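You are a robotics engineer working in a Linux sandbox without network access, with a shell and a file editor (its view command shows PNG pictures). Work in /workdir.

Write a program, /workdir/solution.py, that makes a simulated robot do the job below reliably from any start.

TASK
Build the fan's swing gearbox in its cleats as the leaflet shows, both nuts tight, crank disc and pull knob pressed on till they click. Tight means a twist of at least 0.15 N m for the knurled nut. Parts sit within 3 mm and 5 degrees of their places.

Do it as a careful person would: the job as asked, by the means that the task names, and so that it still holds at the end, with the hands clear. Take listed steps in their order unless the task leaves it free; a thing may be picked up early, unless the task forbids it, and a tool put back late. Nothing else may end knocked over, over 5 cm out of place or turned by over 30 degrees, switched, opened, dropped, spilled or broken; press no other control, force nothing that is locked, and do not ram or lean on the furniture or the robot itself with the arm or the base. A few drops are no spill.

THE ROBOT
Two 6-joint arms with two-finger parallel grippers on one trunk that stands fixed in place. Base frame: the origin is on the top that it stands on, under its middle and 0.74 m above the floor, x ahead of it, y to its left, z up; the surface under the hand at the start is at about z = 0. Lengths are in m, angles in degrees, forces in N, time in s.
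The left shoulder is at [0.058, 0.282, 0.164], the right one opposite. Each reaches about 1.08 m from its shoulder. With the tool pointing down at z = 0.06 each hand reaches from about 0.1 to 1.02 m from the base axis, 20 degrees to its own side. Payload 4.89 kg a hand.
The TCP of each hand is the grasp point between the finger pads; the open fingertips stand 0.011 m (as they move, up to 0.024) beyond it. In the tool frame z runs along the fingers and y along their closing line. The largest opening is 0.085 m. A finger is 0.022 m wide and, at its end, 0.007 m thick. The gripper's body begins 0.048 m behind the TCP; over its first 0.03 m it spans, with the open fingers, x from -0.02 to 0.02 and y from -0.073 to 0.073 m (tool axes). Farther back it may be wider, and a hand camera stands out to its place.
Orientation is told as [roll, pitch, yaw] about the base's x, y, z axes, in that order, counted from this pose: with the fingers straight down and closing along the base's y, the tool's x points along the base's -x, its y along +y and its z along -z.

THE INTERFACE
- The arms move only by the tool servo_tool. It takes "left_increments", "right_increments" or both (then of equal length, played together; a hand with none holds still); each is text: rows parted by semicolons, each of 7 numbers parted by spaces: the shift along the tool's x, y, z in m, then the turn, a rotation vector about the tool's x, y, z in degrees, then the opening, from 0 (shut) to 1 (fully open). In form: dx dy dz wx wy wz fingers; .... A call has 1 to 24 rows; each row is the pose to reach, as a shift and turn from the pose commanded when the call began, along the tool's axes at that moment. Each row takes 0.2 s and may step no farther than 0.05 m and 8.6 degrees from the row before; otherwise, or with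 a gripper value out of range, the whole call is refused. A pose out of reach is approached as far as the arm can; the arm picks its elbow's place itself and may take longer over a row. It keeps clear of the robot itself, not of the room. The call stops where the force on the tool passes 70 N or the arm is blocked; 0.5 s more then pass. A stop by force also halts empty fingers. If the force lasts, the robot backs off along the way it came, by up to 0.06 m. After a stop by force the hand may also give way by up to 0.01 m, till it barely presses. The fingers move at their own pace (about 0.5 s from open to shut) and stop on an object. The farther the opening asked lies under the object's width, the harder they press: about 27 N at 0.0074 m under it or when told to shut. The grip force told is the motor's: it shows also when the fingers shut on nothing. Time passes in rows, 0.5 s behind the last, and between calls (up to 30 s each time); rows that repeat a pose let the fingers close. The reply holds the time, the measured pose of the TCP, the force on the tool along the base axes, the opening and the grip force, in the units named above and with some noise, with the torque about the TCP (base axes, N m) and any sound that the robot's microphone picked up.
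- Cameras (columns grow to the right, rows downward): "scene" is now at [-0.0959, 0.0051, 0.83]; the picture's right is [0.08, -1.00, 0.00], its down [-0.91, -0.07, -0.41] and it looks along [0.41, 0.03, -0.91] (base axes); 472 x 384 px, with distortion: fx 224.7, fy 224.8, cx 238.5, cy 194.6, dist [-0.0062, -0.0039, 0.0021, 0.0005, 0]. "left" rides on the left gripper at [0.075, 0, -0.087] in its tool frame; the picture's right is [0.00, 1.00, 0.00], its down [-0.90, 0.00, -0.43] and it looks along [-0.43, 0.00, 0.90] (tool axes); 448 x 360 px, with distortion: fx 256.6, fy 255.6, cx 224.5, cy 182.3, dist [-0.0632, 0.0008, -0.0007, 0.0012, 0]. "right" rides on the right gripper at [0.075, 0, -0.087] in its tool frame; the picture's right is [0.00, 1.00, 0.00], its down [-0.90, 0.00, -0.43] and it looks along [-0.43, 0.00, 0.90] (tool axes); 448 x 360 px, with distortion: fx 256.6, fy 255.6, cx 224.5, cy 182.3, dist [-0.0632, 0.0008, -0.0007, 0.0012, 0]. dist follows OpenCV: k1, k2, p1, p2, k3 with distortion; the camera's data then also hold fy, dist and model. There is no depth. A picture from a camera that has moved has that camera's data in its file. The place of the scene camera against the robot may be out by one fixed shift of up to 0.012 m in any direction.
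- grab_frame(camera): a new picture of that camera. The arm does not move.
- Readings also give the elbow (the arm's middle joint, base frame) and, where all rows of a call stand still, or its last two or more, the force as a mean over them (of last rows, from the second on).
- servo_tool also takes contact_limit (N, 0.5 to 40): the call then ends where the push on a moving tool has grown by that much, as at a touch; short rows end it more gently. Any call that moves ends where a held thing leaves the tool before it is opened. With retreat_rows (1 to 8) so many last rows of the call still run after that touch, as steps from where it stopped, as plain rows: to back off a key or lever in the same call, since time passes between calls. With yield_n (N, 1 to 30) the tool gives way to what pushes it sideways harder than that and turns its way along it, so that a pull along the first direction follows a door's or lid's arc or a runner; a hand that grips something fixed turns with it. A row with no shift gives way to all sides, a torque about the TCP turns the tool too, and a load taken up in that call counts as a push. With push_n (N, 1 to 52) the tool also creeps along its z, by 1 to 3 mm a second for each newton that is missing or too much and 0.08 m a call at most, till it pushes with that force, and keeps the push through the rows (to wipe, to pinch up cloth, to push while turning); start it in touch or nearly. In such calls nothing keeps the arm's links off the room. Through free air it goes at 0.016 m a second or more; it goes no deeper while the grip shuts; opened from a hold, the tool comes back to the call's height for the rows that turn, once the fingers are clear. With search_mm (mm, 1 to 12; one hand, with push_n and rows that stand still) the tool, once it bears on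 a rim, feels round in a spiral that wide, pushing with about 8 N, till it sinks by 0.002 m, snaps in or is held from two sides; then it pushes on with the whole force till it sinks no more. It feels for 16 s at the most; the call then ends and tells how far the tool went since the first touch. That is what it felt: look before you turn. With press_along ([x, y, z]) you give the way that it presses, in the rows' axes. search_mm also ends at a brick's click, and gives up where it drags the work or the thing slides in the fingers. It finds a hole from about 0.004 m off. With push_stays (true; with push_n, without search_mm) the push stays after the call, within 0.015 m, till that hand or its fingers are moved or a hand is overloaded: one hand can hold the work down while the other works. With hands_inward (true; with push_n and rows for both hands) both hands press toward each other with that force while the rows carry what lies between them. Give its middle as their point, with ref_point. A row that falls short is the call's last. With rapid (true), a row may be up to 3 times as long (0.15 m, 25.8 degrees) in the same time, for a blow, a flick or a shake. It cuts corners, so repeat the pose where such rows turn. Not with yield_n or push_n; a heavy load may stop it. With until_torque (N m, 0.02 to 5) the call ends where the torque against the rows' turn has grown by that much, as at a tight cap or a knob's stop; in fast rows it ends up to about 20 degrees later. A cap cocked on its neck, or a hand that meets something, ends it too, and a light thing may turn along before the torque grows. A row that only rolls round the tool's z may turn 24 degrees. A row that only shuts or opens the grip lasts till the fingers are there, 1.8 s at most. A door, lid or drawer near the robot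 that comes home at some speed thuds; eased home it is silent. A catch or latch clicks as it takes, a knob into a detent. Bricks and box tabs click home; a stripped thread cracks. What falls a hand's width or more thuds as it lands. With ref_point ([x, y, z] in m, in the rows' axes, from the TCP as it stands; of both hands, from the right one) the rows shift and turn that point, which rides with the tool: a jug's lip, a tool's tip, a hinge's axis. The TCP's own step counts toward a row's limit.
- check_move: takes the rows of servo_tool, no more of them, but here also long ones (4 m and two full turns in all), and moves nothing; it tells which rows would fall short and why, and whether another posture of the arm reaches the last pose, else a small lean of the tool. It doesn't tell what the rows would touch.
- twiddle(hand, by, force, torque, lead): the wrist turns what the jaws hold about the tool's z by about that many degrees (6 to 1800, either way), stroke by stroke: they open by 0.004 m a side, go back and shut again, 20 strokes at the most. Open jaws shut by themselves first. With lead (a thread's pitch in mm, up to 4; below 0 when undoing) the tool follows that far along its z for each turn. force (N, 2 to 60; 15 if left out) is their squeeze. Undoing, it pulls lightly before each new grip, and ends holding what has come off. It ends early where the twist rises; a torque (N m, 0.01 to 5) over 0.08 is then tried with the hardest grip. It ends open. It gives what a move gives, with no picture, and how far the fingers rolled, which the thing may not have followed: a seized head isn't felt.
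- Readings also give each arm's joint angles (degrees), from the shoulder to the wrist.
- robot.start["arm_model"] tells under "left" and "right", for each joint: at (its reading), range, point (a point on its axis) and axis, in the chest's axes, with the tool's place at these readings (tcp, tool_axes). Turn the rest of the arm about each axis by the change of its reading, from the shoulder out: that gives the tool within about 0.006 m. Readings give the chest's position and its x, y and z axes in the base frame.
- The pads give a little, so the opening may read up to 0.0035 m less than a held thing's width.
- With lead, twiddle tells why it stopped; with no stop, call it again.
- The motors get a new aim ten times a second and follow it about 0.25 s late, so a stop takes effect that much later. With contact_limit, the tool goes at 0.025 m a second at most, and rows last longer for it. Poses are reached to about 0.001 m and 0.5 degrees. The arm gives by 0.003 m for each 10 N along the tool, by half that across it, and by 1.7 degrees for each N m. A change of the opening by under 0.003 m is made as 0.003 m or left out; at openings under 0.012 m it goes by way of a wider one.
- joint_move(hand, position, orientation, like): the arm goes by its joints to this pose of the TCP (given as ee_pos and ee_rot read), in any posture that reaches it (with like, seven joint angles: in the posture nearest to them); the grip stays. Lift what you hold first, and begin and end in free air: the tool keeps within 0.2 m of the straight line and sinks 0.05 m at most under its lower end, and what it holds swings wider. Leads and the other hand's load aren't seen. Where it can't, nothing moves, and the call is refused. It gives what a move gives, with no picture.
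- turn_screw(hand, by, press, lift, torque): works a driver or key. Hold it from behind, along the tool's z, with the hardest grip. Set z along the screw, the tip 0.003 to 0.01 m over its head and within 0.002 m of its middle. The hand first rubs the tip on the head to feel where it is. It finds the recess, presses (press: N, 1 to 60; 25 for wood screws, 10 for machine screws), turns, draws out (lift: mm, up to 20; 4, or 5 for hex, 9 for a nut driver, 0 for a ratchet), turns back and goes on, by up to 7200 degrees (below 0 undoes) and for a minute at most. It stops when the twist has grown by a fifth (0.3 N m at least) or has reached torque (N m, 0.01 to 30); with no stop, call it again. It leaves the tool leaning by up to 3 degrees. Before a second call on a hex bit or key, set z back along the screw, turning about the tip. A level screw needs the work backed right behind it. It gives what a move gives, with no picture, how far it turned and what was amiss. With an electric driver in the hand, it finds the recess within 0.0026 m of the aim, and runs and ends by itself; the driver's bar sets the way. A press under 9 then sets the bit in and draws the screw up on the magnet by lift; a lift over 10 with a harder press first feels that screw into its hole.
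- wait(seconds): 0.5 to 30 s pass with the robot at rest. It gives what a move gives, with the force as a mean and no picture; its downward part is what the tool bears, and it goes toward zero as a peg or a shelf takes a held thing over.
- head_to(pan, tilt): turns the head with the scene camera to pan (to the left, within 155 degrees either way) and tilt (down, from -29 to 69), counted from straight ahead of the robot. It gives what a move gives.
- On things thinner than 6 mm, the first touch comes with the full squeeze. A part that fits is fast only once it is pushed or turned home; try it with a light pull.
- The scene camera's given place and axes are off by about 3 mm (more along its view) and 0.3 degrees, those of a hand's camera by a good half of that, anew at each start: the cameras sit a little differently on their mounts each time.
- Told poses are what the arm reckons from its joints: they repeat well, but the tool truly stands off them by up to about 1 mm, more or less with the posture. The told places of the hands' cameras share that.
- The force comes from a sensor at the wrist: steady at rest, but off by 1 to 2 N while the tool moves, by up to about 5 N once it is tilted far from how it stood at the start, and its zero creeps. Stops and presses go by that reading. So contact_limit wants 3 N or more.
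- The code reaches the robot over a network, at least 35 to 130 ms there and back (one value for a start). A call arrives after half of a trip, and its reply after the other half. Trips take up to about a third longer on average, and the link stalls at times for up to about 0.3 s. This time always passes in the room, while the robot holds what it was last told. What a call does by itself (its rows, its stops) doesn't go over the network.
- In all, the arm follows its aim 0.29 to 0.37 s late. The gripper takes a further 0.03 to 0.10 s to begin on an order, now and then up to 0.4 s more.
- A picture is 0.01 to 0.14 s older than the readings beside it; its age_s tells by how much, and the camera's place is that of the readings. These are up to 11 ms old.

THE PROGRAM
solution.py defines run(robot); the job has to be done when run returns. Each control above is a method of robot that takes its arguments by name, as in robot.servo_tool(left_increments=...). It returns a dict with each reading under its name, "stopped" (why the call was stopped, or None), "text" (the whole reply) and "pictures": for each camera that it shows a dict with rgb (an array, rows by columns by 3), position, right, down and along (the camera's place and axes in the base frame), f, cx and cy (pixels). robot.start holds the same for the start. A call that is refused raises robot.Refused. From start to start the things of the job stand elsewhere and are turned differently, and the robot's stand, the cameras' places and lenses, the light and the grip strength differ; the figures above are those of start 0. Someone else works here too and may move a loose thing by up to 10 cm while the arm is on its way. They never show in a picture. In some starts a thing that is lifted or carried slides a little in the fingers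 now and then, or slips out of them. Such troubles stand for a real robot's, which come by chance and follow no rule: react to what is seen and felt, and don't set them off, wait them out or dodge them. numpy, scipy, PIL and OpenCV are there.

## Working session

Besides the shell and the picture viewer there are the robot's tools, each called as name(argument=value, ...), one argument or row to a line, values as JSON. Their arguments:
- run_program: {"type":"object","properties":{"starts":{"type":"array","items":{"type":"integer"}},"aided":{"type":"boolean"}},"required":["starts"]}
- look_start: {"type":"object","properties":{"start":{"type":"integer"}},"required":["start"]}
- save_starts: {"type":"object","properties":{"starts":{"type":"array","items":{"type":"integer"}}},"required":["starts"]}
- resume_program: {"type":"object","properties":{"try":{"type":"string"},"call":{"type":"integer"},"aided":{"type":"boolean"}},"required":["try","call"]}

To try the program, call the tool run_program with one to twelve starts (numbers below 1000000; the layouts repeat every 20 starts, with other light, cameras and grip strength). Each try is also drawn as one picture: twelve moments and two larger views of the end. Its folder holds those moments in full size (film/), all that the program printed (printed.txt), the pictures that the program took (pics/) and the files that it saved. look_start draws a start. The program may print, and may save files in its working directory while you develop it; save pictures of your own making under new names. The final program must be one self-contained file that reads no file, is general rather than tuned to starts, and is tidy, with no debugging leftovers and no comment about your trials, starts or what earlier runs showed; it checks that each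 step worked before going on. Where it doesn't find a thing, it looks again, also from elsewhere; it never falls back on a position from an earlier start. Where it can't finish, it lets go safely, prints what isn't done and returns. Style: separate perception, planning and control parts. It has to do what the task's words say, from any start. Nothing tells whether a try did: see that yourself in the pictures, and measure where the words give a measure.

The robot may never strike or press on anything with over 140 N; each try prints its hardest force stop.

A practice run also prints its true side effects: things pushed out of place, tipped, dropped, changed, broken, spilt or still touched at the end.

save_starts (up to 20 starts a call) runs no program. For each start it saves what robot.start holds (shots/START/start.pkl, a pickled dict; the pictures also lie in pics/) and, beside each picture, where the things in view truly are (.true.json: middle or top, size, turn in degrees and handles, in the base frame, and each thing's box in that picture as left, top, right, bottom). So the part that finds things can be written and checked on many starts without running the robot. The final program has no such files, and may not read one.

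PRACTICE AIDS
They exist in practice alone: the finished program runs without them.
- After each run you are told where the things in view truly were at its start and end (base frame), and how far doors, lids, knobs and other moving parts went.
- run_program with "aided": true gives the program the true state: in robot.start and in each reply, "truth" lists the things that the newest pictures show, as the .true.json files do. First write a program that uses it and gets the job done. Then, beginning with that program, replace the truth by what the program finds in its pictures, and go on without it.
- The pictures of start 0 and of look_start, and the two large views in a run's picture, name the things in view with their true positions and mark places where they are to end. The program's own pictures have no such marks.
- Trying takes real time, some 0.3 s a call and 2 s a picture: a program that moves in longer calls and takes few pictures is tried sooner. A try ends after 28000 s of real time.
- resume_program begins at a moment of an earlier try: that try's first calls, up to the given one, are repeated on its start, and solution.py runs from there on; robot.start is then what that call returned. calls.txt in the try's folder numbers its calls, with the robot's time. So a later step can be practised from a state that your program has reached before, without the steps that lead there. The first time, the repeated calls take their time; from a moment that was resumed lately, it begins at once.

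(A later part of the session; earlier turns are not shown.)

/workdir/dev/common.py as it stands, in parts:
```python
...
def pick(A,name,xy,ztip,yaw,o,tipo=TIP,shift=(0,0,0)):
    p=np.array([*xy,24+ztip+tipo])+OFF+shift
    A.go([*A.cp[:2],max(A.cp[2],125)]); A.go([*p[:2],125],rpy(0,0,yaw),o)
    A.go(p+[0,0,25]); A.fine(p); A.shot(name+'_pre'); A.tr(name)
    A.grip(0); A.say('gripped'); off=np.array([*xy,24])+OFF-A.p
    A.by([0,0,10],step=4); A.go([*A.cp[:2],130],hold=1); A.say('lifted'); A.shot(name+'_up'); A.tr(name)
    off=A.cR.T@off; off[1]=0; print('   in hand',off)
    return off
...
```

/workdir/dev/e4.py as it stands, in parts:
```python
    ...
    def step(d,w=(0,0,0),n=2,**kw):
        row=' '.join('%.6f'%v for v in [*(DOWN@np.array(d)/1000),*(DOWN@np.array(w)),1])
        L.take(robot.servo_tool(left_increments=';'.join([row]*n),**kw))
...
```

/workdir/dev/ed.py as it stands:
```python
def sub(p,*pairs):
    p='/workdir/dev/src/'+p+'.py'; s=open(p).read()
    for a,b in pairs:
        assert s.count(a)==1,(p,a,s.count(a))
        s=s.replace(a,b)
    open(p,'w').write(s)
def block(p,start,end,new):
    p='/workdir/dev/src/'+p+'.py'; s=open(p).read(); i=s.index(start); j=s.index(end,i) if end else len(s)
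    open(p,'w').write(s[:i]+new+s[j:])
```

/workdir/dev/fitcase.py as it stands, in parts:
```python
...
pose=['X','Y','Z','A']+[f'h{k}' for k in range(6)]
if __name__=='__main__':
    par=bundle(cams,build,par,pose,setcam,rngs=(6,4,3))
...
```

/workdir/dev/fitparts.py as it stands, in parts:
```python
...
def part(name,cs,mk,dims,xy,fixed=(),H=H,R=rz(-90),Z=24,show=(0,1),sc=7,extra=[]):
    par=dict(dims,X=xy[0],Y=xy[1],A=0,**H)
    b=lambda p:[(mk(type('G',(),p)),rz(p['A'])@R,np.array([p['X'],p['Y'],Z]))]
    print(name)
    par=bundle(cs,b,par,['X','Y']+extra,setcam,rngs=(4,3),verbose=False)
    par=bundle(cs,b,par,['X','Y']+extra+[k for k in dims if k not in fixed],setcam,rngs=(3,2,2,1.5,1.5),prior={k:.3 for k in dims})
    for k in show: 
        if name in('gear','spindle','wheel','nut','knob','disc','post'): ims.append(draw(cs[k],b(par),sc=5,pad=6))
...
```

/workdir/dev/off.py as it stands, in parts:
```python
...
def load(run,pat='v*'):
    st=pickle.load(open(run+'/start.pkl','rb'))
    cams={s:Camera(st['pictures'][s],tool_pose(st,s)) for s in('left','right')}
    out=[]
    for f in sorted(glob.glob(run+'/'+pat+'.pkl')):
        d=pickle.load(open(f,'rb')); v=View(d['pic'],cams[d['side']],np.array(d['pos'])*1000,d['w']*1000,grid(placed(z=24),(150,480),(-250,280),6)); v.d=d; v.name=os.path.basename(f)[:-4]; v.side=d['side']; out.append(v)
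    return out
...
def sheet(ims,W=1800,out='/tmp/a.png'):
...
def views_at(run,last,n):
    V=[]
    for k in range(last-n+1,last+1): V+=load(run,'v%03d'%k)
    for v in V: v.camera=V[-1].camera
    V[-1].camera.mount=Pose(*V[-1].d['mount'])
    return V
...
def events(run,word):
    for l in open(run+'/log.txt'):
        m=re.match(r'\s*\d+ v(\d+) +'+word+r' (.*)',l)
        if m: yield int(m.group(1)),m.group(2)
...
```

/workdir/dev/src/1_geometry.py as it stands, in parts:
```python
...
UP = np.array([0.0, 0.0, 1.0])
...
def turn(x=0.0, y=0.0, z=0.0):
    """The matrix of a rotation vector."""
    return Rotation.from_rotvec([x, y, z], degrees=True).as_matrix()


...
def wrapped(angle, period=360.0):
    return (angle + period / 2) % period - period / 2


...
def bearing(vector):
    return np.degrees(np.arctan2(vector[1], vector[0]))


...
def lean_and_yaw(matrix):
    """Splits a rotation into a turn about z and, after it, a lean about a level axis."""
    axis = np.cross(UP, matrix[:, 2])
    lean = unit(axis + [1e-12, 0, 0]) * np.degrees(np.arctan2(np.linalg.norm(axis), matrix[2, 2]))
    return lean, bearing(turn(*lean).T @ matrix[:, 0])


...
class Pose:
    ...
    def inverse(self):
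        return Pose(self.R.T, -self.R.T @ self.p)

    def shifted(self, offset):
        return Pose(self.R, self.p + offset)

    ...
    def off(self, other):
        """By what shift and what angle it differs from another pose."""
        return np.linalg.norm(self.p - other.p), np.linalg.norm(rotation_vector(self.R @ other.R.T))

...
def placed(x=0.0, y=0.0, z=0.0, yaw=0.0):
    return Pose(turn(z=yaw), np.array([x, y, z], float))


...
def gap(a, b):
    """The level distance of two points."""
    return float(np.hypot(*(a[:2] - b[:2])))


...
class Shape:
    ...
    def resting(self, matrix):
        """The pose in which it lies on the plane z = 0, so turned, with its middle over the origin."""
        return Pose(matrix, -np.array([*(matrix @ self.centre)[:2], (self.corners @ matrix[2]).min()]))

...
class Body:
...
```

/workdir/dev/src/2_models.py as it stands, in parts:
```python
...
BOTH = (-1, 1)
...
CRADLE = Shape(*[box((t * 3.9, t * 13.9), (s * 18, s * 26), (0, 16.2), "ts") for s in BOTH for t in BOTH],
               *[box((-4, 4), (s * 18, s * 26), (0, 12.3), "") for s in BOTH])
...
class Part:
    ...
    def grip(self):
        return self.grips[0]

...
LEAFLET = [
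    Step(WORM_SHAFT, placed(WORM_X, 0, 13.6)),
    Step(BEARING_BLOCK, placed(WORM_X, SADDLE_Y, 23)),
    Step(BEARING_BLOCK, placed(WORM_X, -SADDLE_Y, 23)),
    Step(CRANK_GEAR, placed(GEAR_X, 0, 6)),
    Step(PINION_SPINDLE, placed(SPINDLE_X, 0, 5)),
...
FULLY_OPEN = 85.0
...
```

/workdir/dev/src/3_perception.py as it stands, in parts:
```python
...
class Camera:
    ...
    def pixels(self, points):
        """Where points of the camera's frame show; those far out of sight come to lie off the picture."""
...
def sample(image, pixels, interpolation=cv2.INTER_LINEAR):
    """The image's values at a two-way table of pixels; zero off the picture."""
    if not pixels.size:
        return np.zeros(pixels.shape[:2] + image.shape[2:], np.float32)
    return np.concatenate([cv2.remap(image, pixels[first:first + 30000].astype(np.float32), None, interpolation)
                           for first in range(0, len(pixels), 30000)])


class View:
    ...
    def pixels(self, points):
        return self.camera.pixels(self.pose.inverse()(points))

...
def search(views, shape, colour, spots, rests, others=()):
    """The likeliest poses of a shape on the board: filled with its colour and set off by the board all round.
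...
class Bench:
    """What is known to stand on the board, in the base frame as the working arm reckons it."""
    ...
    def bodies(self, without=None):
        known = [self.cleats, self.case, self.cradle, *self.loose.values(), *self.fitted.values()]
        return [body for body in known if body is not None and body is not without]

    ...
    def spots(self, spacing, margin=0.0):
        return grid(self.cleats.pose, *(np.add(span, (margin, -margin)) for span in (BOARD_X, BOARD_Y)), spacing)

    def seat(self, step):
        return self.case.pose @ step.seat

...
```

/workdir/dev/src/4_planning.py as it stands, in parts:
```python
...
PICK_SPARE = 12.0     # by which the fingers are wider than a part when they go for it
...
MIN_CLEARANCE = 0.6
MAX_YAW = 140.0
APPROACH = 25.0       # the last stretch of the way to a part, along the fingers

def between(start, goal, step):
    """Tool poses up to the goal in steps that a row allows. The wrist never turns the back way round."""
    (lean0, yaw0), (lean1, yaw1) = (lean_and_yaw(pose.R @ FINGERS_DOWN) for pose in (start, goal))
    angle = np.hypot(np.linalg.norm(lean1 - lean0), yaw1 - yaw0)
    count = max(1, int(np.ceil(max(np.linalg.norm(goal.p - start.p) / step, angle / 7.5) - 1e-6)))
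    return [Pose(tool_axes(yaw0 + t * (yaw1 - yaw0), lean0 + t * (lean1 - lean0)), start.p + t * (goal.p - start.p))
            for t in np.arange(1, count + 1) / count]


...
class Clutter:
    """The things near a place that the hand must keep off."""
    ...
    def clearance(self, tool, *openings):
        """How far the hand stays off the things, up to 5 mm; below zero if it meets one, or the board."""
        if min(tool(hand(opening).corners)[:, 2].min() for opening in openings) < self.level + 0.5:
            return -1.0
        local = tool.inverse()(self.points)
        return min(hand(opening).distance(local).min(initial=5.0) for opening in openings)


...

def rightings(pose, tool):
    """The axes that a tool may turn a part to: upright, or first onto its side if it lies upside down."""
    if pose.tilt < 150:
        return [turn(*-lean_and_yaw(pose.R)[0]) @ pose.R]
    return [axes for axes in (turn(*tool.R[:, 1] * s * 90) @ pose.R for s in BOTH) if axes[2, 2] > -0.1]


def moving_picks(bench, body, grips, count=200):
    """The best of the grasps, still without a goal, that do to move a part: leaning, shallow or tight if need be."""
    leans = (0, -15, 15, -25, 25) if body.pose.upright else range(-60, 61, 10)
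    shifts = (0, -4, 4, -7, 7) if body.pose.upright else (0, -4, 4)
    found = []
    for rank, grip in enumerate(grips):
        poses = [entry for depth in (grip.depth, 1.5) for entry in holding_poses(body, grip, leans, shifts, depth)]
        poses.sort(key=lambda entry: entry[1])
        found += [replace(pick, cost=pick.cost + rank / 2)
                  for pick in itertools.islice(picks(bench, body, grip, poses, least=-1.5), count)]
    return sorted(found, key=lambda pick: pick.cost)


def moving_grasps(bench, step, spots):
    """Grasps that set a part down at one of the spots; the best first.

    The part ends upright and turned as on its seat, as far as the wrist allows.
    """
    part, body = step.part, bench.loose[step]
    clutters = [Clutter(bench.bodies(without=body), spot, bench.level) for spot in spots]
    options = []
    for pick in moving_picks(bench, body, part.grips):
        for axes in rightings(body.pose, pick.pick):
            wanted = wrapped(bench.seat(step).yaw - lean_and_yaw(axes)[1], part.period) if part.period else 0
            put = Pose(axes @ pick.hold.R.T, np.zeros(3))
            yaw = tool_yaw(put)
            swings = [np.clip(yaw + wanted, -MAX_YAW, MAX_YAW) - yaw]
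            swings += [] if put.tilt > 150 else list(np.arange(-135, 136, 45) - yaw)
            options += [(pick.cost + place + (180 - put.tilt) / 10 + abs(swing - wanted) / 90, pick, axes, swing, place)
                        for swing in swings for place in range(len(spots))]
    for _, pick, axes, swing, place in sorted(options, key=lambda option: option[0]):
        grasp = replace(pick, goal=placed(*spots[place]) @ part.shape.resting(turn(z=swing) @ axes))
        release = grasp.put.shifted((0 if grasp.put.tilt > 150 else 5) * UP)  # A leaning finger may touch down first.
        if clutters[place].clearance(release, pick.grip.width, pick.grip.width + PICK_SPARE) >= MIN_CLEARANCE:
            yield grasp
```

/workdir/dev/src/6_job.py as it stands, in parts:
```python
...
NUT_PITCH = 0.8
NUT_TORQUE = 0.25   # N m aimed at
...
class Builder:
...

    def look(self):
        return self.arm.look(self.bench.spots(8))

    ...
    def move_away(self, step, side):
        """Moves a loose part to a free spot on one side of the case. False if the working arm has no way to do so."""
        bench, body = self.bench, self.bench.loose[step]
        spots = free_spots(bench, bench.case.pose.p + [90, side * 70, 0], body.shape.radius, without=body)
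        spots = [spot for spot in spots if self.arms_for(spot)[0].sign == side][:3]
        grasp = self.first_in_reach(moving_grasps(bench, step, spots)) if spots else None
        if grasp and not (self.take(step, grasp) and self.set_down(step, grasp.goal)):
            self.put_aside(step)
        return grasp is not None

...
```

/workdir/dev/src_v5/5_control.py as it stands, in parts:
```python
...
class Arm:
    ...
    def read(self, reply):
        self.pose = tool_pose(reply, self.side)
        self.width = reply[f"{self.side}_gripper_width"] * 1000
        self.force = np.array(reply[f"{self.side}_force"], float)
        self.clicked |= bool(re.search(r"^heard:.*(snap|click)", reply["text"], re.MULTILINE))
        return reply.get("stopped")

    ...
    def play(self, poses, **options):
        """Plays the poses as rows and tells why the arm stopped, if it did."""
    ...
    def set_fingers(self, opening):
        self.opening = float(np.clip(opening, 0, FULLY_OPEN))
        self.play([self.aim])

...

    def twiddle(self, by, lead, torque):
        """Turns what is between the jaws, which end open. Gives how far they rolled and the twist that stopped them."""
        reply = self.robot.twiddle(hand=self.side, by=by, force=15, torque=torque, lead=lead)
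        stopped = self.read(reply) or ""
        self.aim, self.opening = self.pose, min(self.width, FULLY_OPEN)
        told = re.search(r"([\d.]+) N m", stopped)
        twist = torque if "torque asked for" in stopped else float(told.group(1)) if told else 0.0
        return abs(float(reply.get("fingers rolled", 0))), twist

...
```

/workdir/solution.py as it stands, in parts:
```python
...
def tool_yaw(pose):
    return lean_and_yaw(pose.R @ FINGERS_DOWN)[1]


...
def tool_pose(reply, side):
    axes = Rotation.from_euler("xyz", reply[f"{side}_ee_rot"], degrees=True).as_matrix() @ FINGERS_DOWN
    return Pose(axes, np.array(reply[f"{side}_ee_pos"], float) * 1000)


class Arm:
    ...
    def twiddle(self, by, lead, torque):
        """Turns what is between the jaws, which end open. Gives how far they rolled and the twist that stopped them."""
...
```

```bash
cd /workdir; grep -B3 -A4 twiddle runs/028_start10/calls.txt | head -60; grep -h twiddle runs/028_start1[0245]/log.txt | cut -c1-200; ls runs/028_start10/film
```

```text
667 858.4 s servo_tool
668 859.5 s servo_tool
669 860.6 s servo_tool
670 922.5 s twiddle
671 926.4 s servo_tool
672 990.2 s twiddle
673 994.1 s servo_tool
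674 995.2 s servo_tool
675 1020.4 s twiddle
676 1021.3 s servo_tool
677 1022.8 s servo_tool
678 1023.6 s servo_tool
679 1024.9 s servo_tool
--
1118 1225.2 s servo_tool
1119 1227.7 s servo_tool
1120 1228.8 s servo_tool
1121 1291.1 s twiddle
1122 1293.2 s servo_tool
1123 1293.3 s check_move
1124 1293.3 s check_move
1125 1293.4 s check_move
 922 v153    >> twiddle 670 ['fingers rolled: 1010.0']
 990 v153    >> twiddle 672 ['fingers rolled: 1010.0']
1020 v153    >> twiddle 675 ['fingers rolled: 162.0', 'stopped: the twist at the wrist rose to the torque asked for']
1291 v187    >> twiddle 1121 ['fingers rolled: 1080.0']
 670 v109    >> twiddle 480 ['fingers rolled: 1010.0']
 738 v109    >> twiddle 482 ['fingers rolled: 1010.0']
 776 v109    >> twiddle 484 ['fingers rolled: 181.0', 'stopped: the twist at the wrist rose to the torque asked for']
1101 v143    >> twiddle 945 ['fingers rolled: 1080.0']
1173 v143    >> twiddle 949 ['fingers rolled: 1080.0']
1196 v143    >> twiddle 952 ['fingers rolled: 47.0', 'stopped: the twist at the wrist rose to the torque asked for']
 680 v112    >> twiddle 484 ['fingers rolled: 1010.0']
 747 v112    >> twiddle 487 ['fingers rolled: 1010.0']
 776 v112    >> twiddle 489 ['fingers rolled: 162.0', 'stopped: the twist at the wrist rose to the torque asked for']
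 987 v130    >> twiddle 871 ['fingers rolled: 1000.0']
1054 v130    >> twiddle 874 ['fingers rolled: 1000.0']
1084 v130    >> twiddle 877 ['fingers rolled: 173.0', 'stopped: the twist at the wrist rose to the torque asked for']
 793 v131    >> twiddle 578 ['fingers rolled: 1010.0']
 858 v131    >> twiddle 580 ['fingers rolled: 1010.0']
 936 v131    >> twiddle 582 ['fingers rolled: 559.0', 'stopped: the twist at the wrist rose to the torque asked for']
1156 v149    >> twiddle 1015 ['fingers rolled: 1000.0']
1221 v149    >> twiddle 1018 ['fingers rolled: 1000.0']
1263 v149    >> twiddle 1020 ['fingers rolled: 308.0', 'stopped: the twist at the wrist rose to the torque asked for']
00_0s.png
01_36s.png
02_94s.png
03_138s.png
04_198s.png
05_280s.png
06_431s.png
07_593s.png
08_732s.png
09_923s.png
10_1167s.png
11_1294s.png
```

View /workdir/runs/028_start10/film.png

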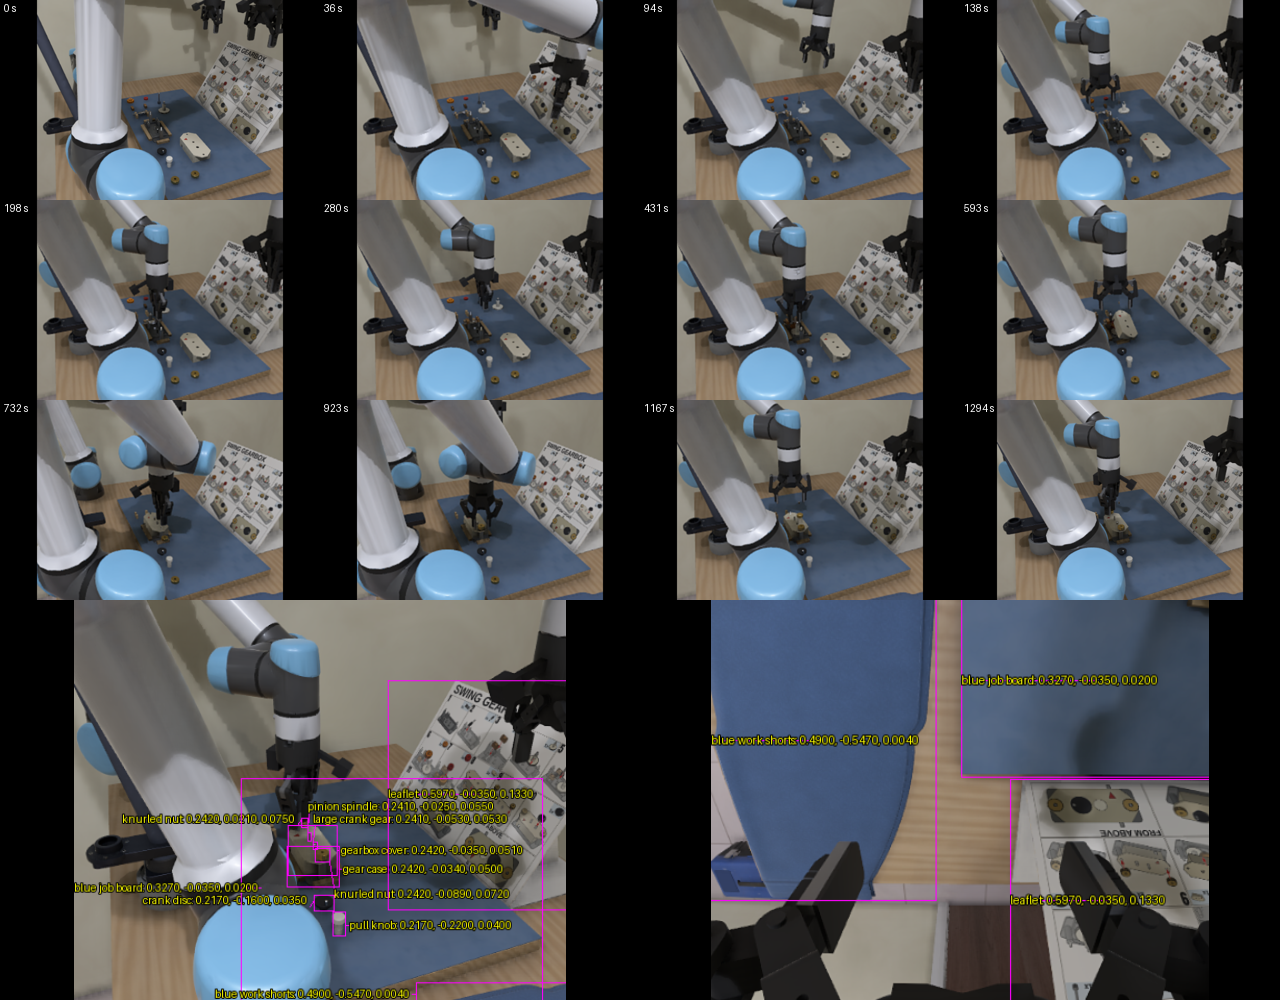

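```bash
cd /workdir; cat dev/src/*.py > solution.py; cat >> solution.py <<'E'

def run(robot):
    print(robot.start['text'])
    rep=robot.start
    pose=tool_pose(rep,'left'); print(pose.p,tool_yaw(pose),pose.tilt)
    try:
        print(robot.check_move(left_increments="0 0 -0.05 0 0 0 0.4")['text'])
        print(robot.check_move(left_increments="0 0 -0.05 0 0 0 0.4; 0 0 -0.2 0 0 45 0.4")['text'])
        print(robot.check_move(left_increments="0 0 -0.05 0 0 0 0.4; 0 0 -0.2 0 0 -45 0.4")['text'])
        print(robot.servo_tool(left_increments="0 0 0 0 0 0 0.37")['text'])
        print(robot.twiddle(hand='left', by=1080, force=15, torque=.25, lead=.8)['text'])
    except robot.Refused as e: print('refused',e)
E
```

```text
(no output)
```

resume_program(
  try="028_start10",
  call=1122,
  aided=true,
)

```text
start 10: the program ran to its end; ended at 1354 s after 5 calls; force stops 0; side effects: none; picture: runs/029_start10/film.png
truly, at the start (base frame, m): worm shaft middle [0.227, 0.085, 0.039], turned -90.0 degrees; bearing block middle [0.207, 0.15, 0.03], turned -90.0 degrees; bearing block middle [0.262, 0.15, 0.03], turned -90.0 degrees; large crank gear middle [0.322, 0.09, 0.047], turned -90.0 degrees; pinion spindle middle [0.327, 0.16, 0.05], turned -90.0 degrees; worm wheel middle [0.217, 0.22, 0.032], turned -90.0 degrees; clutch ring middle [0.287, 0.22, 0.028], turned -90.0 degrees; gearbox cover middle [0.317, -0.185, 0.039], turned -90.0 degrees; knurled nut middle [0.207, -0.285, 0.031], turned -90.0 degrees; knurled nut middle [0.267, -0.285, 0.031], turned -90.0 degrees; crank disc middle [0.217, -0.16, 0.035], turned -90.0 degrees; pull knob middle [0.217, -0.22, 0.04], turned -90.0 degrees; leaflet middle [0.597, -0.035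, 0.133], turned -90.0 degrees; blue job board middle [0.327, -0.035, 0.02], turned -90.0 degrees; gear case middle [0.242, -0.035, 0.05], turned -90.0 degrees
truly, at the end (base frame, m): large crank gear middle [0.241, -0.053, 0.053], turned -89.0 degrees; pinion spindle middle [0.242, -0.025, 0.055], turned -91.0 degrees; gearbox cover middle [0.242, -0.035, 0.051], turned -90.0 degrees; knurled nut middle [0.242, -0.09, 0.072], turned -123.0 degrees; crank disc middle [0.217, -0.16, 0.035], turned -90.0 degrees; pull knob middle [0.217, -0.22, 0.04], turned -90.0 degrees; gear case middle [0.242, -0.035, 0.05], turned -90.0 degrees; blue job board middle [0.327, -0.035, 0.02], turned -90.0 degrees; leaflet middle [0.597, -0.035, 0.133], turned -90.0 degrees; blue work shorts middle [0.49, -0.547, 0.004], its own corners (two of the hem, then the upper outer ends) [[0.254, -0.363, 0.002], [0.253, -0.374, 0.008], [0.731, -0.492, 0.007], [0.731, -0.488, -0.002]], the middle of its top edge [0.73, -0.687, 0.0], 53% lying open
t hand out of reach, approached as far as the arm can: row 7 (row 7: joint 6 at its end (1 is at the shoulder); short by 0.002 m and 9.0 degrees)
right_ee_pos: [0.4307, -0.3349, 0.2991]
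right_ee_rot: [0.1, 0.0, 0.3]
right_force: [-0.1, 0.3, 0.5]
right_ft_torque: [-0.05, -0.01, -0.01]
right_gripper_width: 0.0847
right_grip_force: 0.1
right_joint angles: [-7.8, -18.6, 0.0, 112.3, 93.7, 89.9, -8.0]
right_elbow: [-0.0729, -0.3951, 0.567]
left joints allow a turn about the tool's z of: [0.0, -350.0]
chest position: [-0.0001, -0.0001, 0.1639]
chest axes: [[1.0, 0.0, 0.0], [0.0, 1.0, 0.0], [0.0, 0.0, 1.0]]
[240.1  19.   97.6] 136.30034906735696 179.58768963445416
every row is in reach
left hand would fall short: row 2 (row 2: joint 6 at its end (1 is at the shoulder); short by 0.148 m and 45.0 degrees; another posture of the arm reaches the last pose)
every row is in reach
t: 1294.9
left_ee_pos: [0.2401, 0.019, 0.0976]
left_ee_rot: [-0.4, 0.1, 136.4]
left_force: [0.3, -0.1, 1.0]
left_mean force: [0.0, -0.12, 1.1]
left_ft_torque: [-0.01, 0.06, 0.01]
left_gripper_width: 0.0319
left_grip_force: 0.0
left_joint angles: [48.3, 2.2, 0.0, 127.2, 129.5, 90.4, -175.3]
left_elbow: [0.0659, 0.4029, 0.589]
right_ee_pos: [0.4307, -0.3349, 0.2991]
right_ee_rot: [0.1, 0.0, 0.3]
right_force: [-0.5, 0.0, 0.5]
right_mean force: [-0.32, 0.13, 0.49]
right_ft_torque: [0.01, -0.06, -0.01]
right_gripper_width: 0.0847
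right_grip_force: 0.1
right_joint angles: [-7.8, -18.6, 0.0, 112.3, 93.7, 89.9, -8.0]
right_elbow: [-0.0729, -0.3951, 0.567]
left joints allow a turn about the tool's z of: [0.0, -350.0]
chest position: [-0.0001, -0.0001, 0.1639]
chest axes: [[1.0, 0.0, 0.0], [0.0, 1.0, 0.0], [0.0, 0.0, 1.0]]
t: 1354.0
left_ee_pos: [0.2417, 0.0206, 0.0955]
left_ee_rot: [0.7, 0.7, 156.4]
left_force: [0.3, -1.3, -0.1]
left_mean force: [0.31, -1.02, 0.2]
left_ft_torque: [0.17, 0.06, 0.0]
left_gripper_width: 0.0348
left_grip_force: 0.0
left_joint angles: [47.6, 1.9, 0.0, 128.3, 131.2, 89.6, -156.1]
left_elbow: [0.0639, 0.4049, 0.589]
right_ee_pos: [0.4307, -0.3349, 0.2991]
right_ee_rot: [0.1, 0.0, 0.3]
right_force: [-0.7, 0.0, 0.6]
right_mean force: [-0.57, 0.15, 0.6]
right_ft_torque: [-0.02, -0.09, -0.01]
right_gripper_width: 0.0847
right_grip_force: 0.0
right_joint angles: [-7.8, -18.6, 0.0, 112.3, 93.7, 89.9, -8.0]
right_elbow: [-0.0729, -0.3951, 0.567]
chest position: [-0.0001, -0.0001, 0.1639]
chest axes: [[1.0, 0.0, 0.0], [0.0, 1.0, 0.0], [0.0, 0.0, 1.0]]
fingers rolled: 880.0
strokes: 6
```

```bash
cd /workdir; cp -r dev/src dev/src_v6; python - <<'E'
exec(open('dev/ed.py').read())
sub('5_control',
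('''        self.force = np.array(reply[f"{self.side}_force"], float)
''','''        self.force = np.array(reply[f"{self.side}_force"], float)
        self.wrist = reply[f"{self.side}_joint angles"][-1]
'''),
('''        """Turns what is between the jaws, which end open. Gives how far they rolled and the twist that stopped them."""
        reply = self.robot.twiddle(hand=self.side, by=by, force=15, torque=torque, lead=lead)
        stopped = self.read(reply) or ""
        self.aim, self.opening = self.pose, min(self.width, FULLY_OPEN)
''','''        """Turns what is between the jaws, which end open, and unwinds the wrist.

        Gives how far the jaws rolled and the twist that stopped them.
        """
        wrist = self.wrist
        reply = self.robot.twiddle(hand=self.side, by=by, force=15, torque=torque, lead=lead)
        stopped = self.read(reply) or ""
        self.aim = self.pose
        self.set_fingers(max(self.width, opening))
        rolls = np.linspace(0, self.wrist - wrist, int(abs(self.wrist - wrist) / 15) + 2)[1:]
        for some in np.array_split(rolls, 1 + len(rolls) // 10):
            self.play([start @ placed(yaw=roll) for roll in some])
'''),
)
E
python - <<'E'
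import pickle
s=pickle.load(open('/workdir/runs/028_start10/start.pkl','rb'))
print([k for k in s]); print(s['left_joint angles'], s['arm_model']['left']['range'])
E
grep -n "Arm.twiddle\|arm.twiddle" dev/src/*.py
```

```text
['stopped', 'text', 't', 'left_ee_pos', 'left_ee_rot', 'left_force', 'left_ft_torque', 'left_gripper_width', 'left_grip_force', 'left_joint angles', 'left_elbow', 'right_ee_pos', 'right_ee_rot', 'right_force', 'right_ft_torque', 'right_gripper_width', 'right_grip_force', 'right_joint angles', 'right_elbow', 'chest position', 'chest axes', 'truth', 'pictures', 'arm_model']
[0.4, 10.3, 0.0, 86.3, 96.6, 90.0, 0.4] [[-170.0, 170.0], [-95.0, 112.0], [0.0, 0.0], [2.0, 164.0], [-66.0, 273.0], [-170.0, 170.0], [-175.0, 175.0]]
dev/src/6_job.py:346:                rolled, twist = arm.twiddle(1080, NUT_PITCH, NUT_TORQUE)
dev/src/6_job.py:352:                    arm.twiddle(-(part.proud - proud) / NUT_PITCH * 360 - 90, -NUT_PITCH, 2 * NUT_TORQUE)
```

```bash
cd /workdir; python - <<'E'
exec(open('dev/ed.py').read())
block('5_control','    def twiddle(','    def look(','''    def twiddle(self, by, lead, torque, opening):
        """Turns what is between the jaws, then opens them and unwinds the wrist.

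        Gives how far the jaws rolled and the twist that stopped them.
        """
        wrist = self.wrist
        reply = self.robot.twiddle(hand=self.side, by=by, force=15, torque=torque, lead=lead)
        stopped = self.read(reply) or ""
        self.aim, wound = self.pose, self.wrist - wrist
        self.set_fingers(opening)
        self.play([self.aim @ placed(yaw=roll) for roll in np.linspace(0, wound, int(abs(wound) / ROW_TURN) + 2)[1:]])
        told = re.search(r"([\\d.]+) N m", stopped)
        twist = torque if "torque asked for" in stopped else float(told.group(1)) if told else 0.0
        return abs(float(reply.get("fingers rolled", 0))), twist

''')
sub('4_planning',('angle / 7.5) - 1e-6','angle / ROW_TURN) - 1e-6'),
('''APPROACH = 25.0 ''','''ROW_TURN = 7.4
APPROACH = 25.0 '''))
sub('6_job',('arm.twiddle(1080, NUT_PITCH, NUT_TORQUE)','arm.twiddle(1080, NUT_PITCH, NUT_TORQUE, width + 8)'),
('''                    arm.twiddle(-(part.proud - proud) / NUT_PITCH * 360 - 90, -NUT_PITCH, 2 * NUT_TORQUE)
                    arm.set_fingers(width + PICK_SPARE)
''','''                    arm.twiddle(-(part.proud - proud) / NUT_PITCH * 360 - 90, -NUT_PITCH, 2 * NUT_TORQUE, width + 8)
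'''))
E
cat > dev/state.py <<'E'
exec(open('/workdir/dev/off.py').read())
import time
def bench_of(v):
    s=v.d['bench']; P=lambda x:Pose(*x)
    b=Bench(P(s['cleats'])); b.case.pose=P(s['case']); b.cradle=s['cradle'] and Body(CRADLE,P(s['cradle']))
    b.loose={LEAFLET[k]:Body(LEAFLET[k].part.shape,P(x)) for k,x in s['loose'].items()}
    b.fitted={LEAFLET[k]:Body(LEAFLET[k].part.shape,P(x)) for k,x in s['fitted'].items()}
    return b
def lastview(run): return int(sorted(glob.glob(run+'/v*.pkl'))[-1][-7:-4])
E
python - <<'E'
exec(open('/workdir/dev/state.py').read())
for k in (2,3,5,6,7,8,9,11,12,14):
    run='runs/028_start%d'%k; n=lastview(run); v=load(run,'v%03d'%n)[0]; b=bench_of(v)
    st=[s for s in LEAFLET if s not in b.fitted][0]
    if st not in b.loose: print(k,st.part.name,'not loose'); continue
    body=b.loose[st]; loc=b.case.pose.inverse()@body.pose
    t=time.time(); pk=moving_picks(b,body,st.part.grips)
    print(k,n,st.part.name,loc(body.shape.centre),'tilt %.0f'%loc.tilt,len(pk),'picks',[(round(p.cost,1),round(180-p.pick.tilt),p.grip.width,p.spare) for p in pk[:5]],'%.0fs'%(time.time()-t))
E
```

```text
2 103 bearing block [-53.57 -20.99  17.77] tilt 55 0 picks [] 3s
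3 75 bearing block [-61.17  20.04  13.65] tilt 23 5 picks [(np.float64(26.2), 30, 10, 5.0), (np.float64(26.2), 30, 10, 5.0), (np.float64(29.1), 50, 10, 12.0), (np.float64(30.4), 60, 10, 12.0), (np.float64(31.6), 60, 10, 5.0)] 4s
5 134 large crank gear [-216.3   105.63   16.94] tilt 43 600 picks [(np.float64(0.6), 0, 14, 12.0), (np.float64(0.7), 0, 14, 12.0), (np.float64(1.1), 10, 14, 12.0), (np.float64(1.2), 10, 14, 12.0), (np.float64(1.4), 0, 14, 12.0)] 2s
6 132 pinion spindle [-87.75  18.64   5.4 ] tilt 95 4 picks [(np.float64(19.8), 15, 6, 12.0), (np.float64(20.8), 15, 6, 12.0), (np.float64(21.1), 15, 6, 12.0), (np.float64(22.1), 15, 6, 12.0)] 2s
7 120 pinion spindle [-47.62   4.34  33.87] tilt 5 400 picks [(np.float64(5.0), 5, 6, 12.0), (np.float64(5.0), 3, 6, 12.0), (np.float64(5.0), 1, 6, 12.0), (np.float64(5.1), 5, 6, 12.0), (np.float64(5.1), 3, 6, 12.0)] 26s
8 133 worm wheel [-15.79  -0.88  31.38] tilt 141 200 picks [(np.float64(5.9), 27, 29, 12.0), (np.float64(6.0), 21, 29, 12.0), (np.float64(6.1), 18, 29, 12.0), (np.float64(6.2), 27, 29, 12.0), (np.float64(6.5), 21, 29, 12.0)] 13s
9 119 clutch ring [-29.49  -3.06  29.84] tilt 13 0 picks [] 12s
11 130 knurled nut [88.63  3.58  6.84] tilt 174 15 picks [(np.float64(5.4), 5, 22.7, 12.0), (np.float64(5.5), 5, 22.7, 12.0), (np.float64(6.2), 5, 22.7, 12.0), (np.float64(6.4), 5, 22.7, 12.0), (np.float64(18.7), 3, 22.7, 12.0)] 3s
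12 168 crank disc [ 64.74 -46.19   7.92] tilt 162 5 picks [(np.float64(6.1), 13, 29.4, 12.0), (np.float64(24.9), 13, 29.4, 3), (np.float64(25.3), 13, 29.4, 3), (np.float64(26.2), 13, 29.4, 3), (np.float64(26.6), 13, 29.4, 3)] 2s
14 193 pull knob [ 21.76 -69.26   8.41] tilt 82 149 picks [(np.float64(0.0), 0, 18.9, 12.0), (np.float64(1.0), 10, 18.9, 12.0), (np.float64(1.0), 10, 18.9, 12.0), (np.float64(1.4), 0, 18.9, 12.0), (np.float64(1.5), 0, 18.9, 12.0)] 3s
```

```bash
cd /workdir; python - <<'E'
exec(open('dev/ed.py').read())
block('4_planning','def rightings(','def moving_picks(','''def turnings(bench, step, tool, side):
    """The ways in which a tool may turn a loose part: its new axes, the swing wanted after that, and a cost.

    The part is to end upright and turned as on its seat; one that is upside down is first laid on its side. Failing
    that, it stays as it lies, with its top to that side from which the arm can best lean to it.
    """
    pose, period = bench.loose[step].pose, step.part.period
    if pose.tilt < 150:
        righted = [turn(*-lean_and_yaw(pose.R)[0]) @ pose.R]
    else:
        righted = [axes for axes in (turn(*tool.R[:, 1] * s * 90) @ pose.R for s in BOTH) if axes[2, 2] > -0.1]
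    for axes in righted:
        yield axes, wrapped(bench.seat(step).yaw - lean_and_yaw(axes)[1], period) if period else 0, 0
    if not pose.upright:
        yield pose.R, wrapped(side * 90 - bearing(pose.R[:, 2])), 14


''')
block('4_planning','def moving_grasps(',None,'''def moving_grasps(bench, step, spots, side):
    """Grasps that set a part down at one of the spots, which lie to one side of the case; the best first."""
    part, body = step.part, bench.loose[step]
    clutters = [Clutter(bench.bodies(without=body), spot, bench.level) for spot in spots]
    options = []
    for pick in moving_picks(bench, body, part.grips):
        for axes, wanted, cost in turnings(bench, step, pick.pick, side):
            put = Pose(axes @ pick.hold.R.T, np.zeros(3))
            yaw, cost = tool_yaw(put), cost + pick.cost + (180 - put.tilt) / 10
            swings = [np.clip(yaw + wanted, -MAX_YAW, MAX_YAW) - yaw]
            swings += [] if put.tilt > 170 else list(np.arange(-135, 136, 45) - yaw)
            options += [(cost + place + abs(swing - wanted) / 90, pick, axes, swing, place)
                        for swing in swings for place in range(len(spots))]
    for _, pick, axes, swing, place in sorted(options, key=lambda option: option[0]):
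        grasp = replace(pick, goal=placed(*spots[place]) @ part.shape.resting(turn(z=swing) @ axes))
        release = grasp.put.shifted((0 if grasp.put.tilt > 150 else 5) * UP)  # A leaning finger may touch down first.
        if clutters[place].clearance(release, pick.grip.width, pick.grip.width + PICK_SPARE) >= MIN_CLEARANCE:
            yield grasp


''')
sub('6_job',('moving_grasps(bench, step, spots))','moving_grasps(bench, step, spots, side))'))
E
grep -h -n "INJECTED\|left the tool" runs/028_start*/log.txt | wc -l
cat > dev/drops.py <<'E'
exec(open('/workdir/dev/state.py').read())
NAME=lambda st:'gearbox cover' if st.part.name=='cover' else st.part.name
def drops(run):
    """(last view of the 4 at the loss place)"""
    L=open(run+'/log.txt').read().split('\n'); out=[]
    for i,l in enumerate(L):
        if 'INJECTED' in l or 'left the tool' in l:
            for m in L[i+1:]:
                if ' built ' in m or 'INJECTED' in m: break
                if ' perched ' in m or ' discover ' in m:
                    out.append(int(re.search(r' v(\d+)',m).group(1))); break
    return out
def case(run,n,k=4):
    V=views_at(run,n,k); b=bench_of(V[-1]); st=[s for s in LEAFLET if s not in b.fitted and s not in b.loose]
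    st=st[0] if st else [s for s in LEAFLET if s not in b.fitted][0]
    b.loose.pop(st,None); b.dropped[st]=b.seat(st).p
    known=[x.centre for s,x in {**b.loose,**b.fitted}.items() if s.part is st.part]
    T=[t for v in V for t in v.d['truth'] if t['name']==NAME(st) and all(gap(np.array(t['centre'])*1000,c)>6 for c in known)]
    return V,b,st,(T[-1] if T else None)
E
python - <<'E'
exec(open('/workdir/dev/drops.py').read())
ims=[]
for run in sorted(glob.glob('runs/028_*')):
    for n in drops(run):
        V,b,st,t=case(run,n)
        print(run[5:],n,st.part.name,t and (b.case.pose.inverse()(np.array(t['centre'])*1000),round(t['tilt'])))
print(t)
E
```

```text
21
028_start10 112 cover (array([32.45, 19.98, 36.98]), 25)
028_start10 143 knurled nut (array([73.94,  4.67, 15.98]), 0)
028_start10 177 knurled nut (array([-18.97,  23.49,  48.98]), 0)
028_start11 116 knurled nut (array([89.47,  2.88,  6.48]), 180)
028_start12 133 knurled nut (array([-11.08,  27.49,  49.28]), 0)
028_start12 162 crank disc (array([ 65.2 , -45.46,   8.48]), 161)
028_start14 149 crank disc (array([54.82, -8.32, 65.38]), 0)
028_start14 175 pull knob (array([15.94, -3.5 , 72.08]), 0)
028_start15 76 pinion spindle (array([-150.06,   65.13,    4.68]), 94)
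028_start15 178 pull knob (array([-68.18, -94.54, -16.32]), 81)
028_start2 35 worm shaft (array([-0.64, -8.33, 11.38]), 145)
028_start2 66 bearing block (array([-67.67,  45.72,   5.38]), 180)
028_start2 97 bearing block (array([-54.95, -21.23,  16.38]), 55)
028_start3 45 bearing block (array([-61.07,  20.38,  14.08]), 23)
028_start5 55 bearing block (array([-60.44, -22.17,  12.48]), 20)
028_start5 89 large crank gear (array([ 23.85, -13.92,  17.08]), 115)
028_start6 65 large crank gear (array([26.14,  4.97, 26.88]), 86)
028_start6 122 pinion spindle (array([-87.74,  17.9 ,   4.78]), 94)
028_start7 75 pinion spindle (array([-41.16, -10.17,  33.88]), 42)
028_start8 85 worm wheel (array([-21.04,  -0.16,  32.98]), 86)
028_start9 95 clutch ring (array([-28.85,  -3.35,  29.98]), 169)
{'name': 'clutch ring', 'centre': [0.239, -0.006, 0.054], 'size': [0.02, 0.02, 0.008], 'yaw': 99.0, 'tilt': 169, 'foot_top_z': [0.048, 0.06]}
```

```bash
cd /workdir; python - <<'E'
exec(open('/workdir/dev/drops.py').read())
ims=[]
for k,n in ((5,89),(6,65),(7,75),(8,85),(9,95),(14,175),(2,97),(3,45)):
    V,b,st,t=case('runs/028_start%d'%k,n); c=np.array(t['centre'])*1000
    for v in (V[0],V[2],V[3]):
        u=v.pixels(c); x,y=int(np.clip(u[0],50,398)),int(np.clip(u[1],45,315))
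        ims.append(cv2.resize(v.d['pic']['rgb'][y-45:y+45,x-50:x+50,::-1].copy(),None,fx=3,fy=3,interpolation=cv2.INTER_CUBIC)[::-1,::-1])
sheet(ims)
E
```

```text
(no output)
```

View /tmp/a.png

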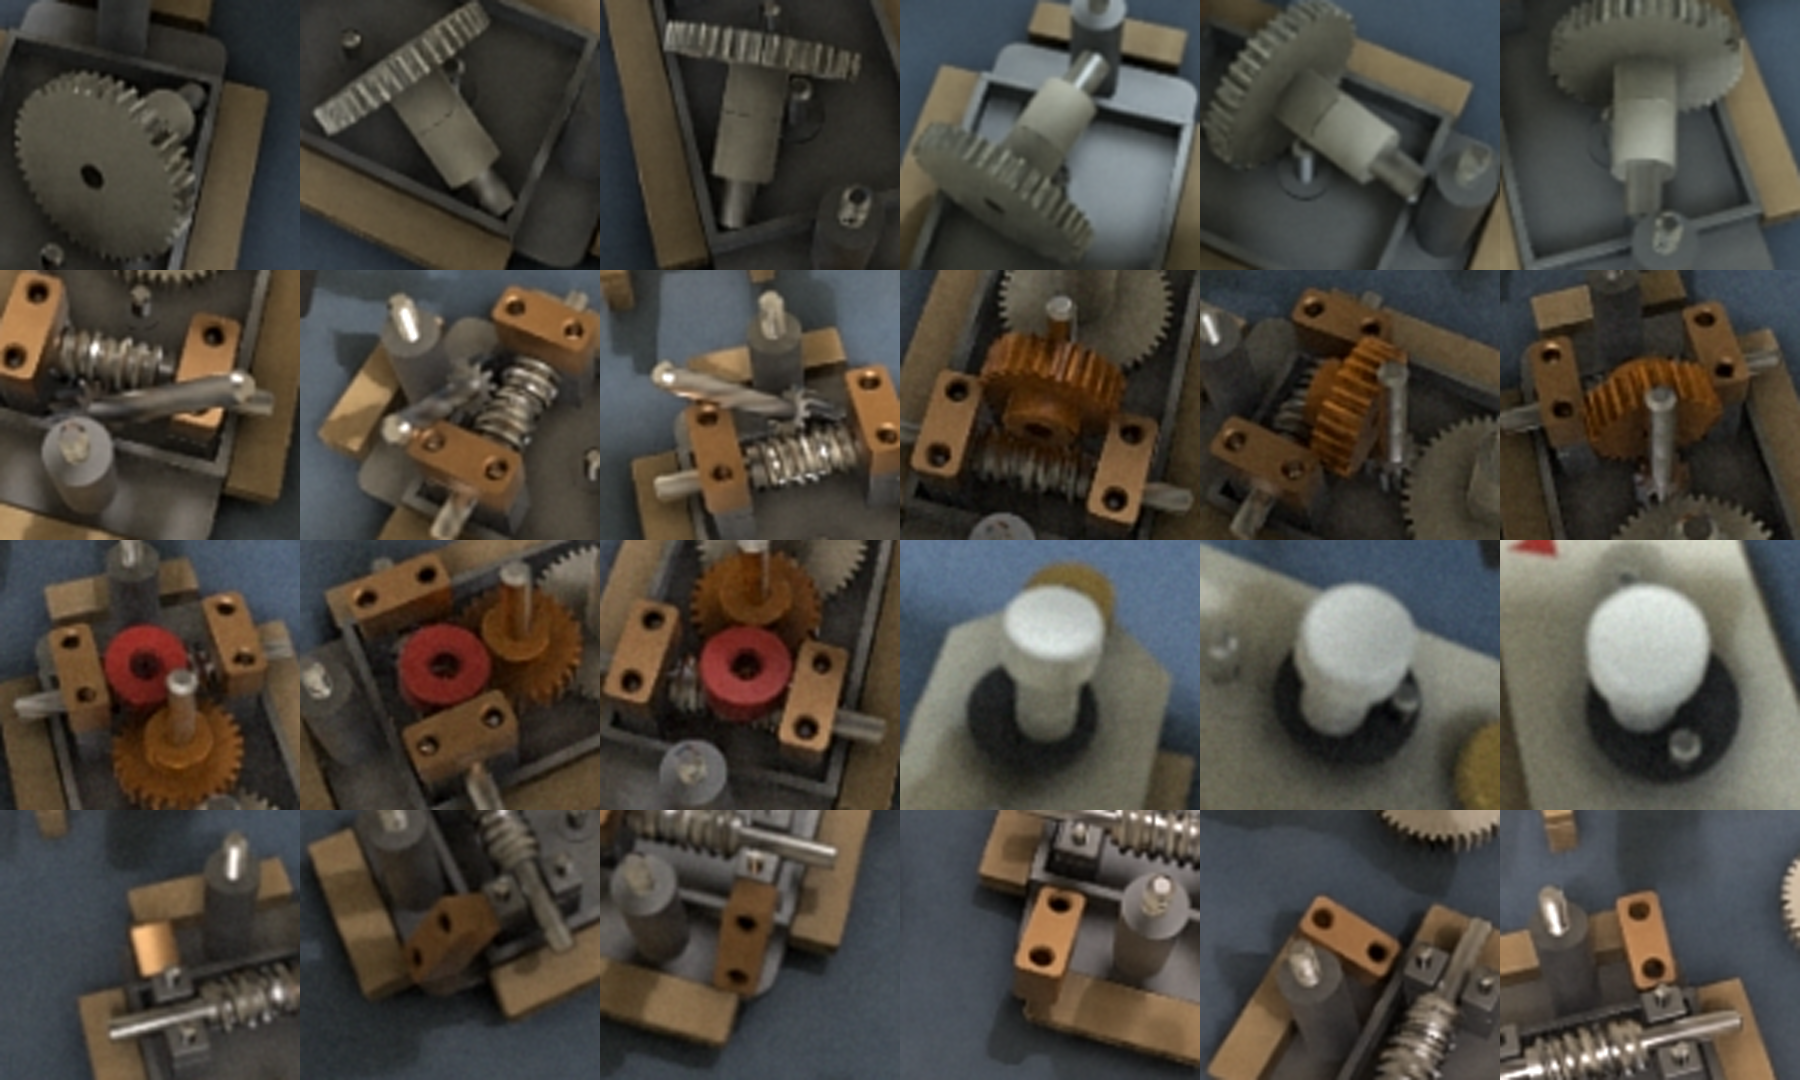

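```bash
cd /workdir; python - <<'E'
exec(open('/workdir/dev/drops.py').read())
ims=[]
for k,n in ((5,89),(6,65),(7,75),(8,85),(9,95),(14,175),(2,97),(2,35)):
    run='runs/028_start%d'%k
    prev=[v for v,_ in events(run,'built') if v<n]
    if not prev: continue
    A=views_at(run,prev[-1],3); B=views_at(run,n-8,3); b=bench_of(B[0])
    for v in B:
        r=min(A,key=lambda a:a.tool.off(v.tool)[1]); print(k,v.side,r.side,np.round(r.tool.off(v.tool),1),v.tool.p-r.tool.p)
E
```

```text
5 left left [16.5  0.2] [ 1.3 -0.6 16.4]
5 left left [16.2  0.6] [ 1.3 -0.6 16.1]
5 left left [15.8  0.5] [ 1.2 -0.5 15.7]
6 left left [15.9  0.2] [ 1.1 -0.2 15.9]
6 left left [15.7  0.4] [ 1.1 -0.4 15.7]
6 left left [15.6  0.5] [ 1.  -0.5 15.6]
7 left left [16.5  0.2] [ 0.7  0.5 16.5]
7 left left [16.5  0.3] [ 0.6  0.6 16.5]
7 left left [16.6  0.3] [ 0.5  0.6 16.6]
8 left left [21.2  0.4] [-0.2  0.6 21.2]
8 left left [20.9  0.5] [-0.3  0.5 20.9]
8 left left [21.2  0.6] [-0.3  0.3 21.2]
9 left left [21.4  0.4] [ 1.4  0.2 21.4]
9 left left [21.2  0.3] [ 1.4  0.  21.2]
9 left left [20.7  0.5] [ 1.3  0.2 20.7]
14 right right [25.2  0.4] [ 0.3 -0.9 25.2]
14 right right [25.1  0.3] [ 0.5 -0.9 25.1]
14 right right [25.1  0.1] [ 0.5 -0.9 25.1]
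2 left left [16.7  0.3] [-0.7 -0.3 16.7]
2 left left [16.8  0.3] [-0.7 -0.3 16.8]
2 left left [16.8  0.5] [-0.8 -0.2 16.8]
```

```bash
cd /workdir; cat > /tmp/chg.py <<'E'
exec(open('/workdir/dev/drops.py').read())
def surface(view,bodies,level):
    cam=view.camera; h,w=view.size
    px=np.dstack(np.meshgrid(np.arange(w),np.arange(h))).astype(np.float32)
    xy=cv2.undistortPoints(((px-cam.centre)/cam.focal).reshape(-1,1,2),np.eye(3),cam.distortion).reshape(h,w,2)
    eye,rays=view.pose.p,np.dstack([xy,np.ones((h,w))])@view.pose.R.T
    depth=(level-eye[2])/np.minimum(rays[...,2],-0.01)
    for body in bodies:
        for solid in body.shape.solids:
            mask=np.zeros(view.size,np.uint8)
            cv2.fillConvexPoly(mask,cv2.convexHull(np.round(view.pixels(body.pose(solid.corners))).astype(np.int32)),1)
            mask=mask>0
            height=solid.planes[:,:3]@body.pose.inverse()(eye)-solid.planes[:,3]; pl=solid.planes[height>0]
            if not len(pl): continue
            rate=-rays[mask]@body.pose.R@pl[:,:3].T
            depth[mask]=np.minimum(depth[mask],(height[height>0]/np.maximum(rate,1e-3)).max(axis=1))
    return eye+rays*depth[...,None]
def change(view,refs,bodies,level):
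    P=surface(view,bodies,level)
    out=[]
    for r in sorted(refs,key=lambda r:r.tool.off(view.tool)[1])[:2]:
        px=r.pixels(P); seen=sample(r.clear,px)>0.99
        old=sample(r.colours,px); k=np.ones((3,3),np.uint8)
        off=np.median((view.colours-old)[seen&(view.clear>0)],axis=0)
        new=view.colours-off
        d=np.maximum(np.maximum(new-cv2.dilate(old,k),cv2.erode(old,k)-new),0)
        d=np.linalg.norm(d*[1,2.5,2],axis=2)
        out.append(np.where(seen,d,np.inf))
    return out[0]*view.clear, np.min(out,axis=0)*view.clear
if __name__=='__main__':
  ims=[]
  for k,n in ((5,89),(6,65),(7,75),(8,85),(9,95),(14,175),(2,97),(6,122)):
    run='runs/028_start%d'%k
    prev=[v for v,_ in events(run,'built') if v<n]
    A=views_at(run,prev[-1],3); V,b,st,t=case(run,n); c=np.array(t['centre'])*1000
    for v in (V[1],V[3]):
        t0=time.time(); ds=change(v,A,b.bodies(),b.level)
        u=v.pixels(c); x,y=int(np.clip(u[0],100,348)),int(np.clip(u[1],70,290))
        for im in (v.d['pic']['rgb'][...,::-1],*[np.dstack([np.clip(np.nan_to_num(d,posinf=0)*700,0,255)]*3).astype(np.uint8) for d in ds]):
            ims.append(cv2.resize(im[y-70:y+70,x-100:x+100].copy(),None,fx=1.5,fy=1.5)[::-1,::-1])
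  print(time.time()-t0)
  sheet(ims)
E
python /tmp/chg.py 2>&1 | tail -3
```

```text
/tmp/chg.py:29: RuntimeWarning: invalid value encountered in multiply
  return out[0]*view.clear, np.min(out,axis=0)*view.clear
0.07259464263916016
```

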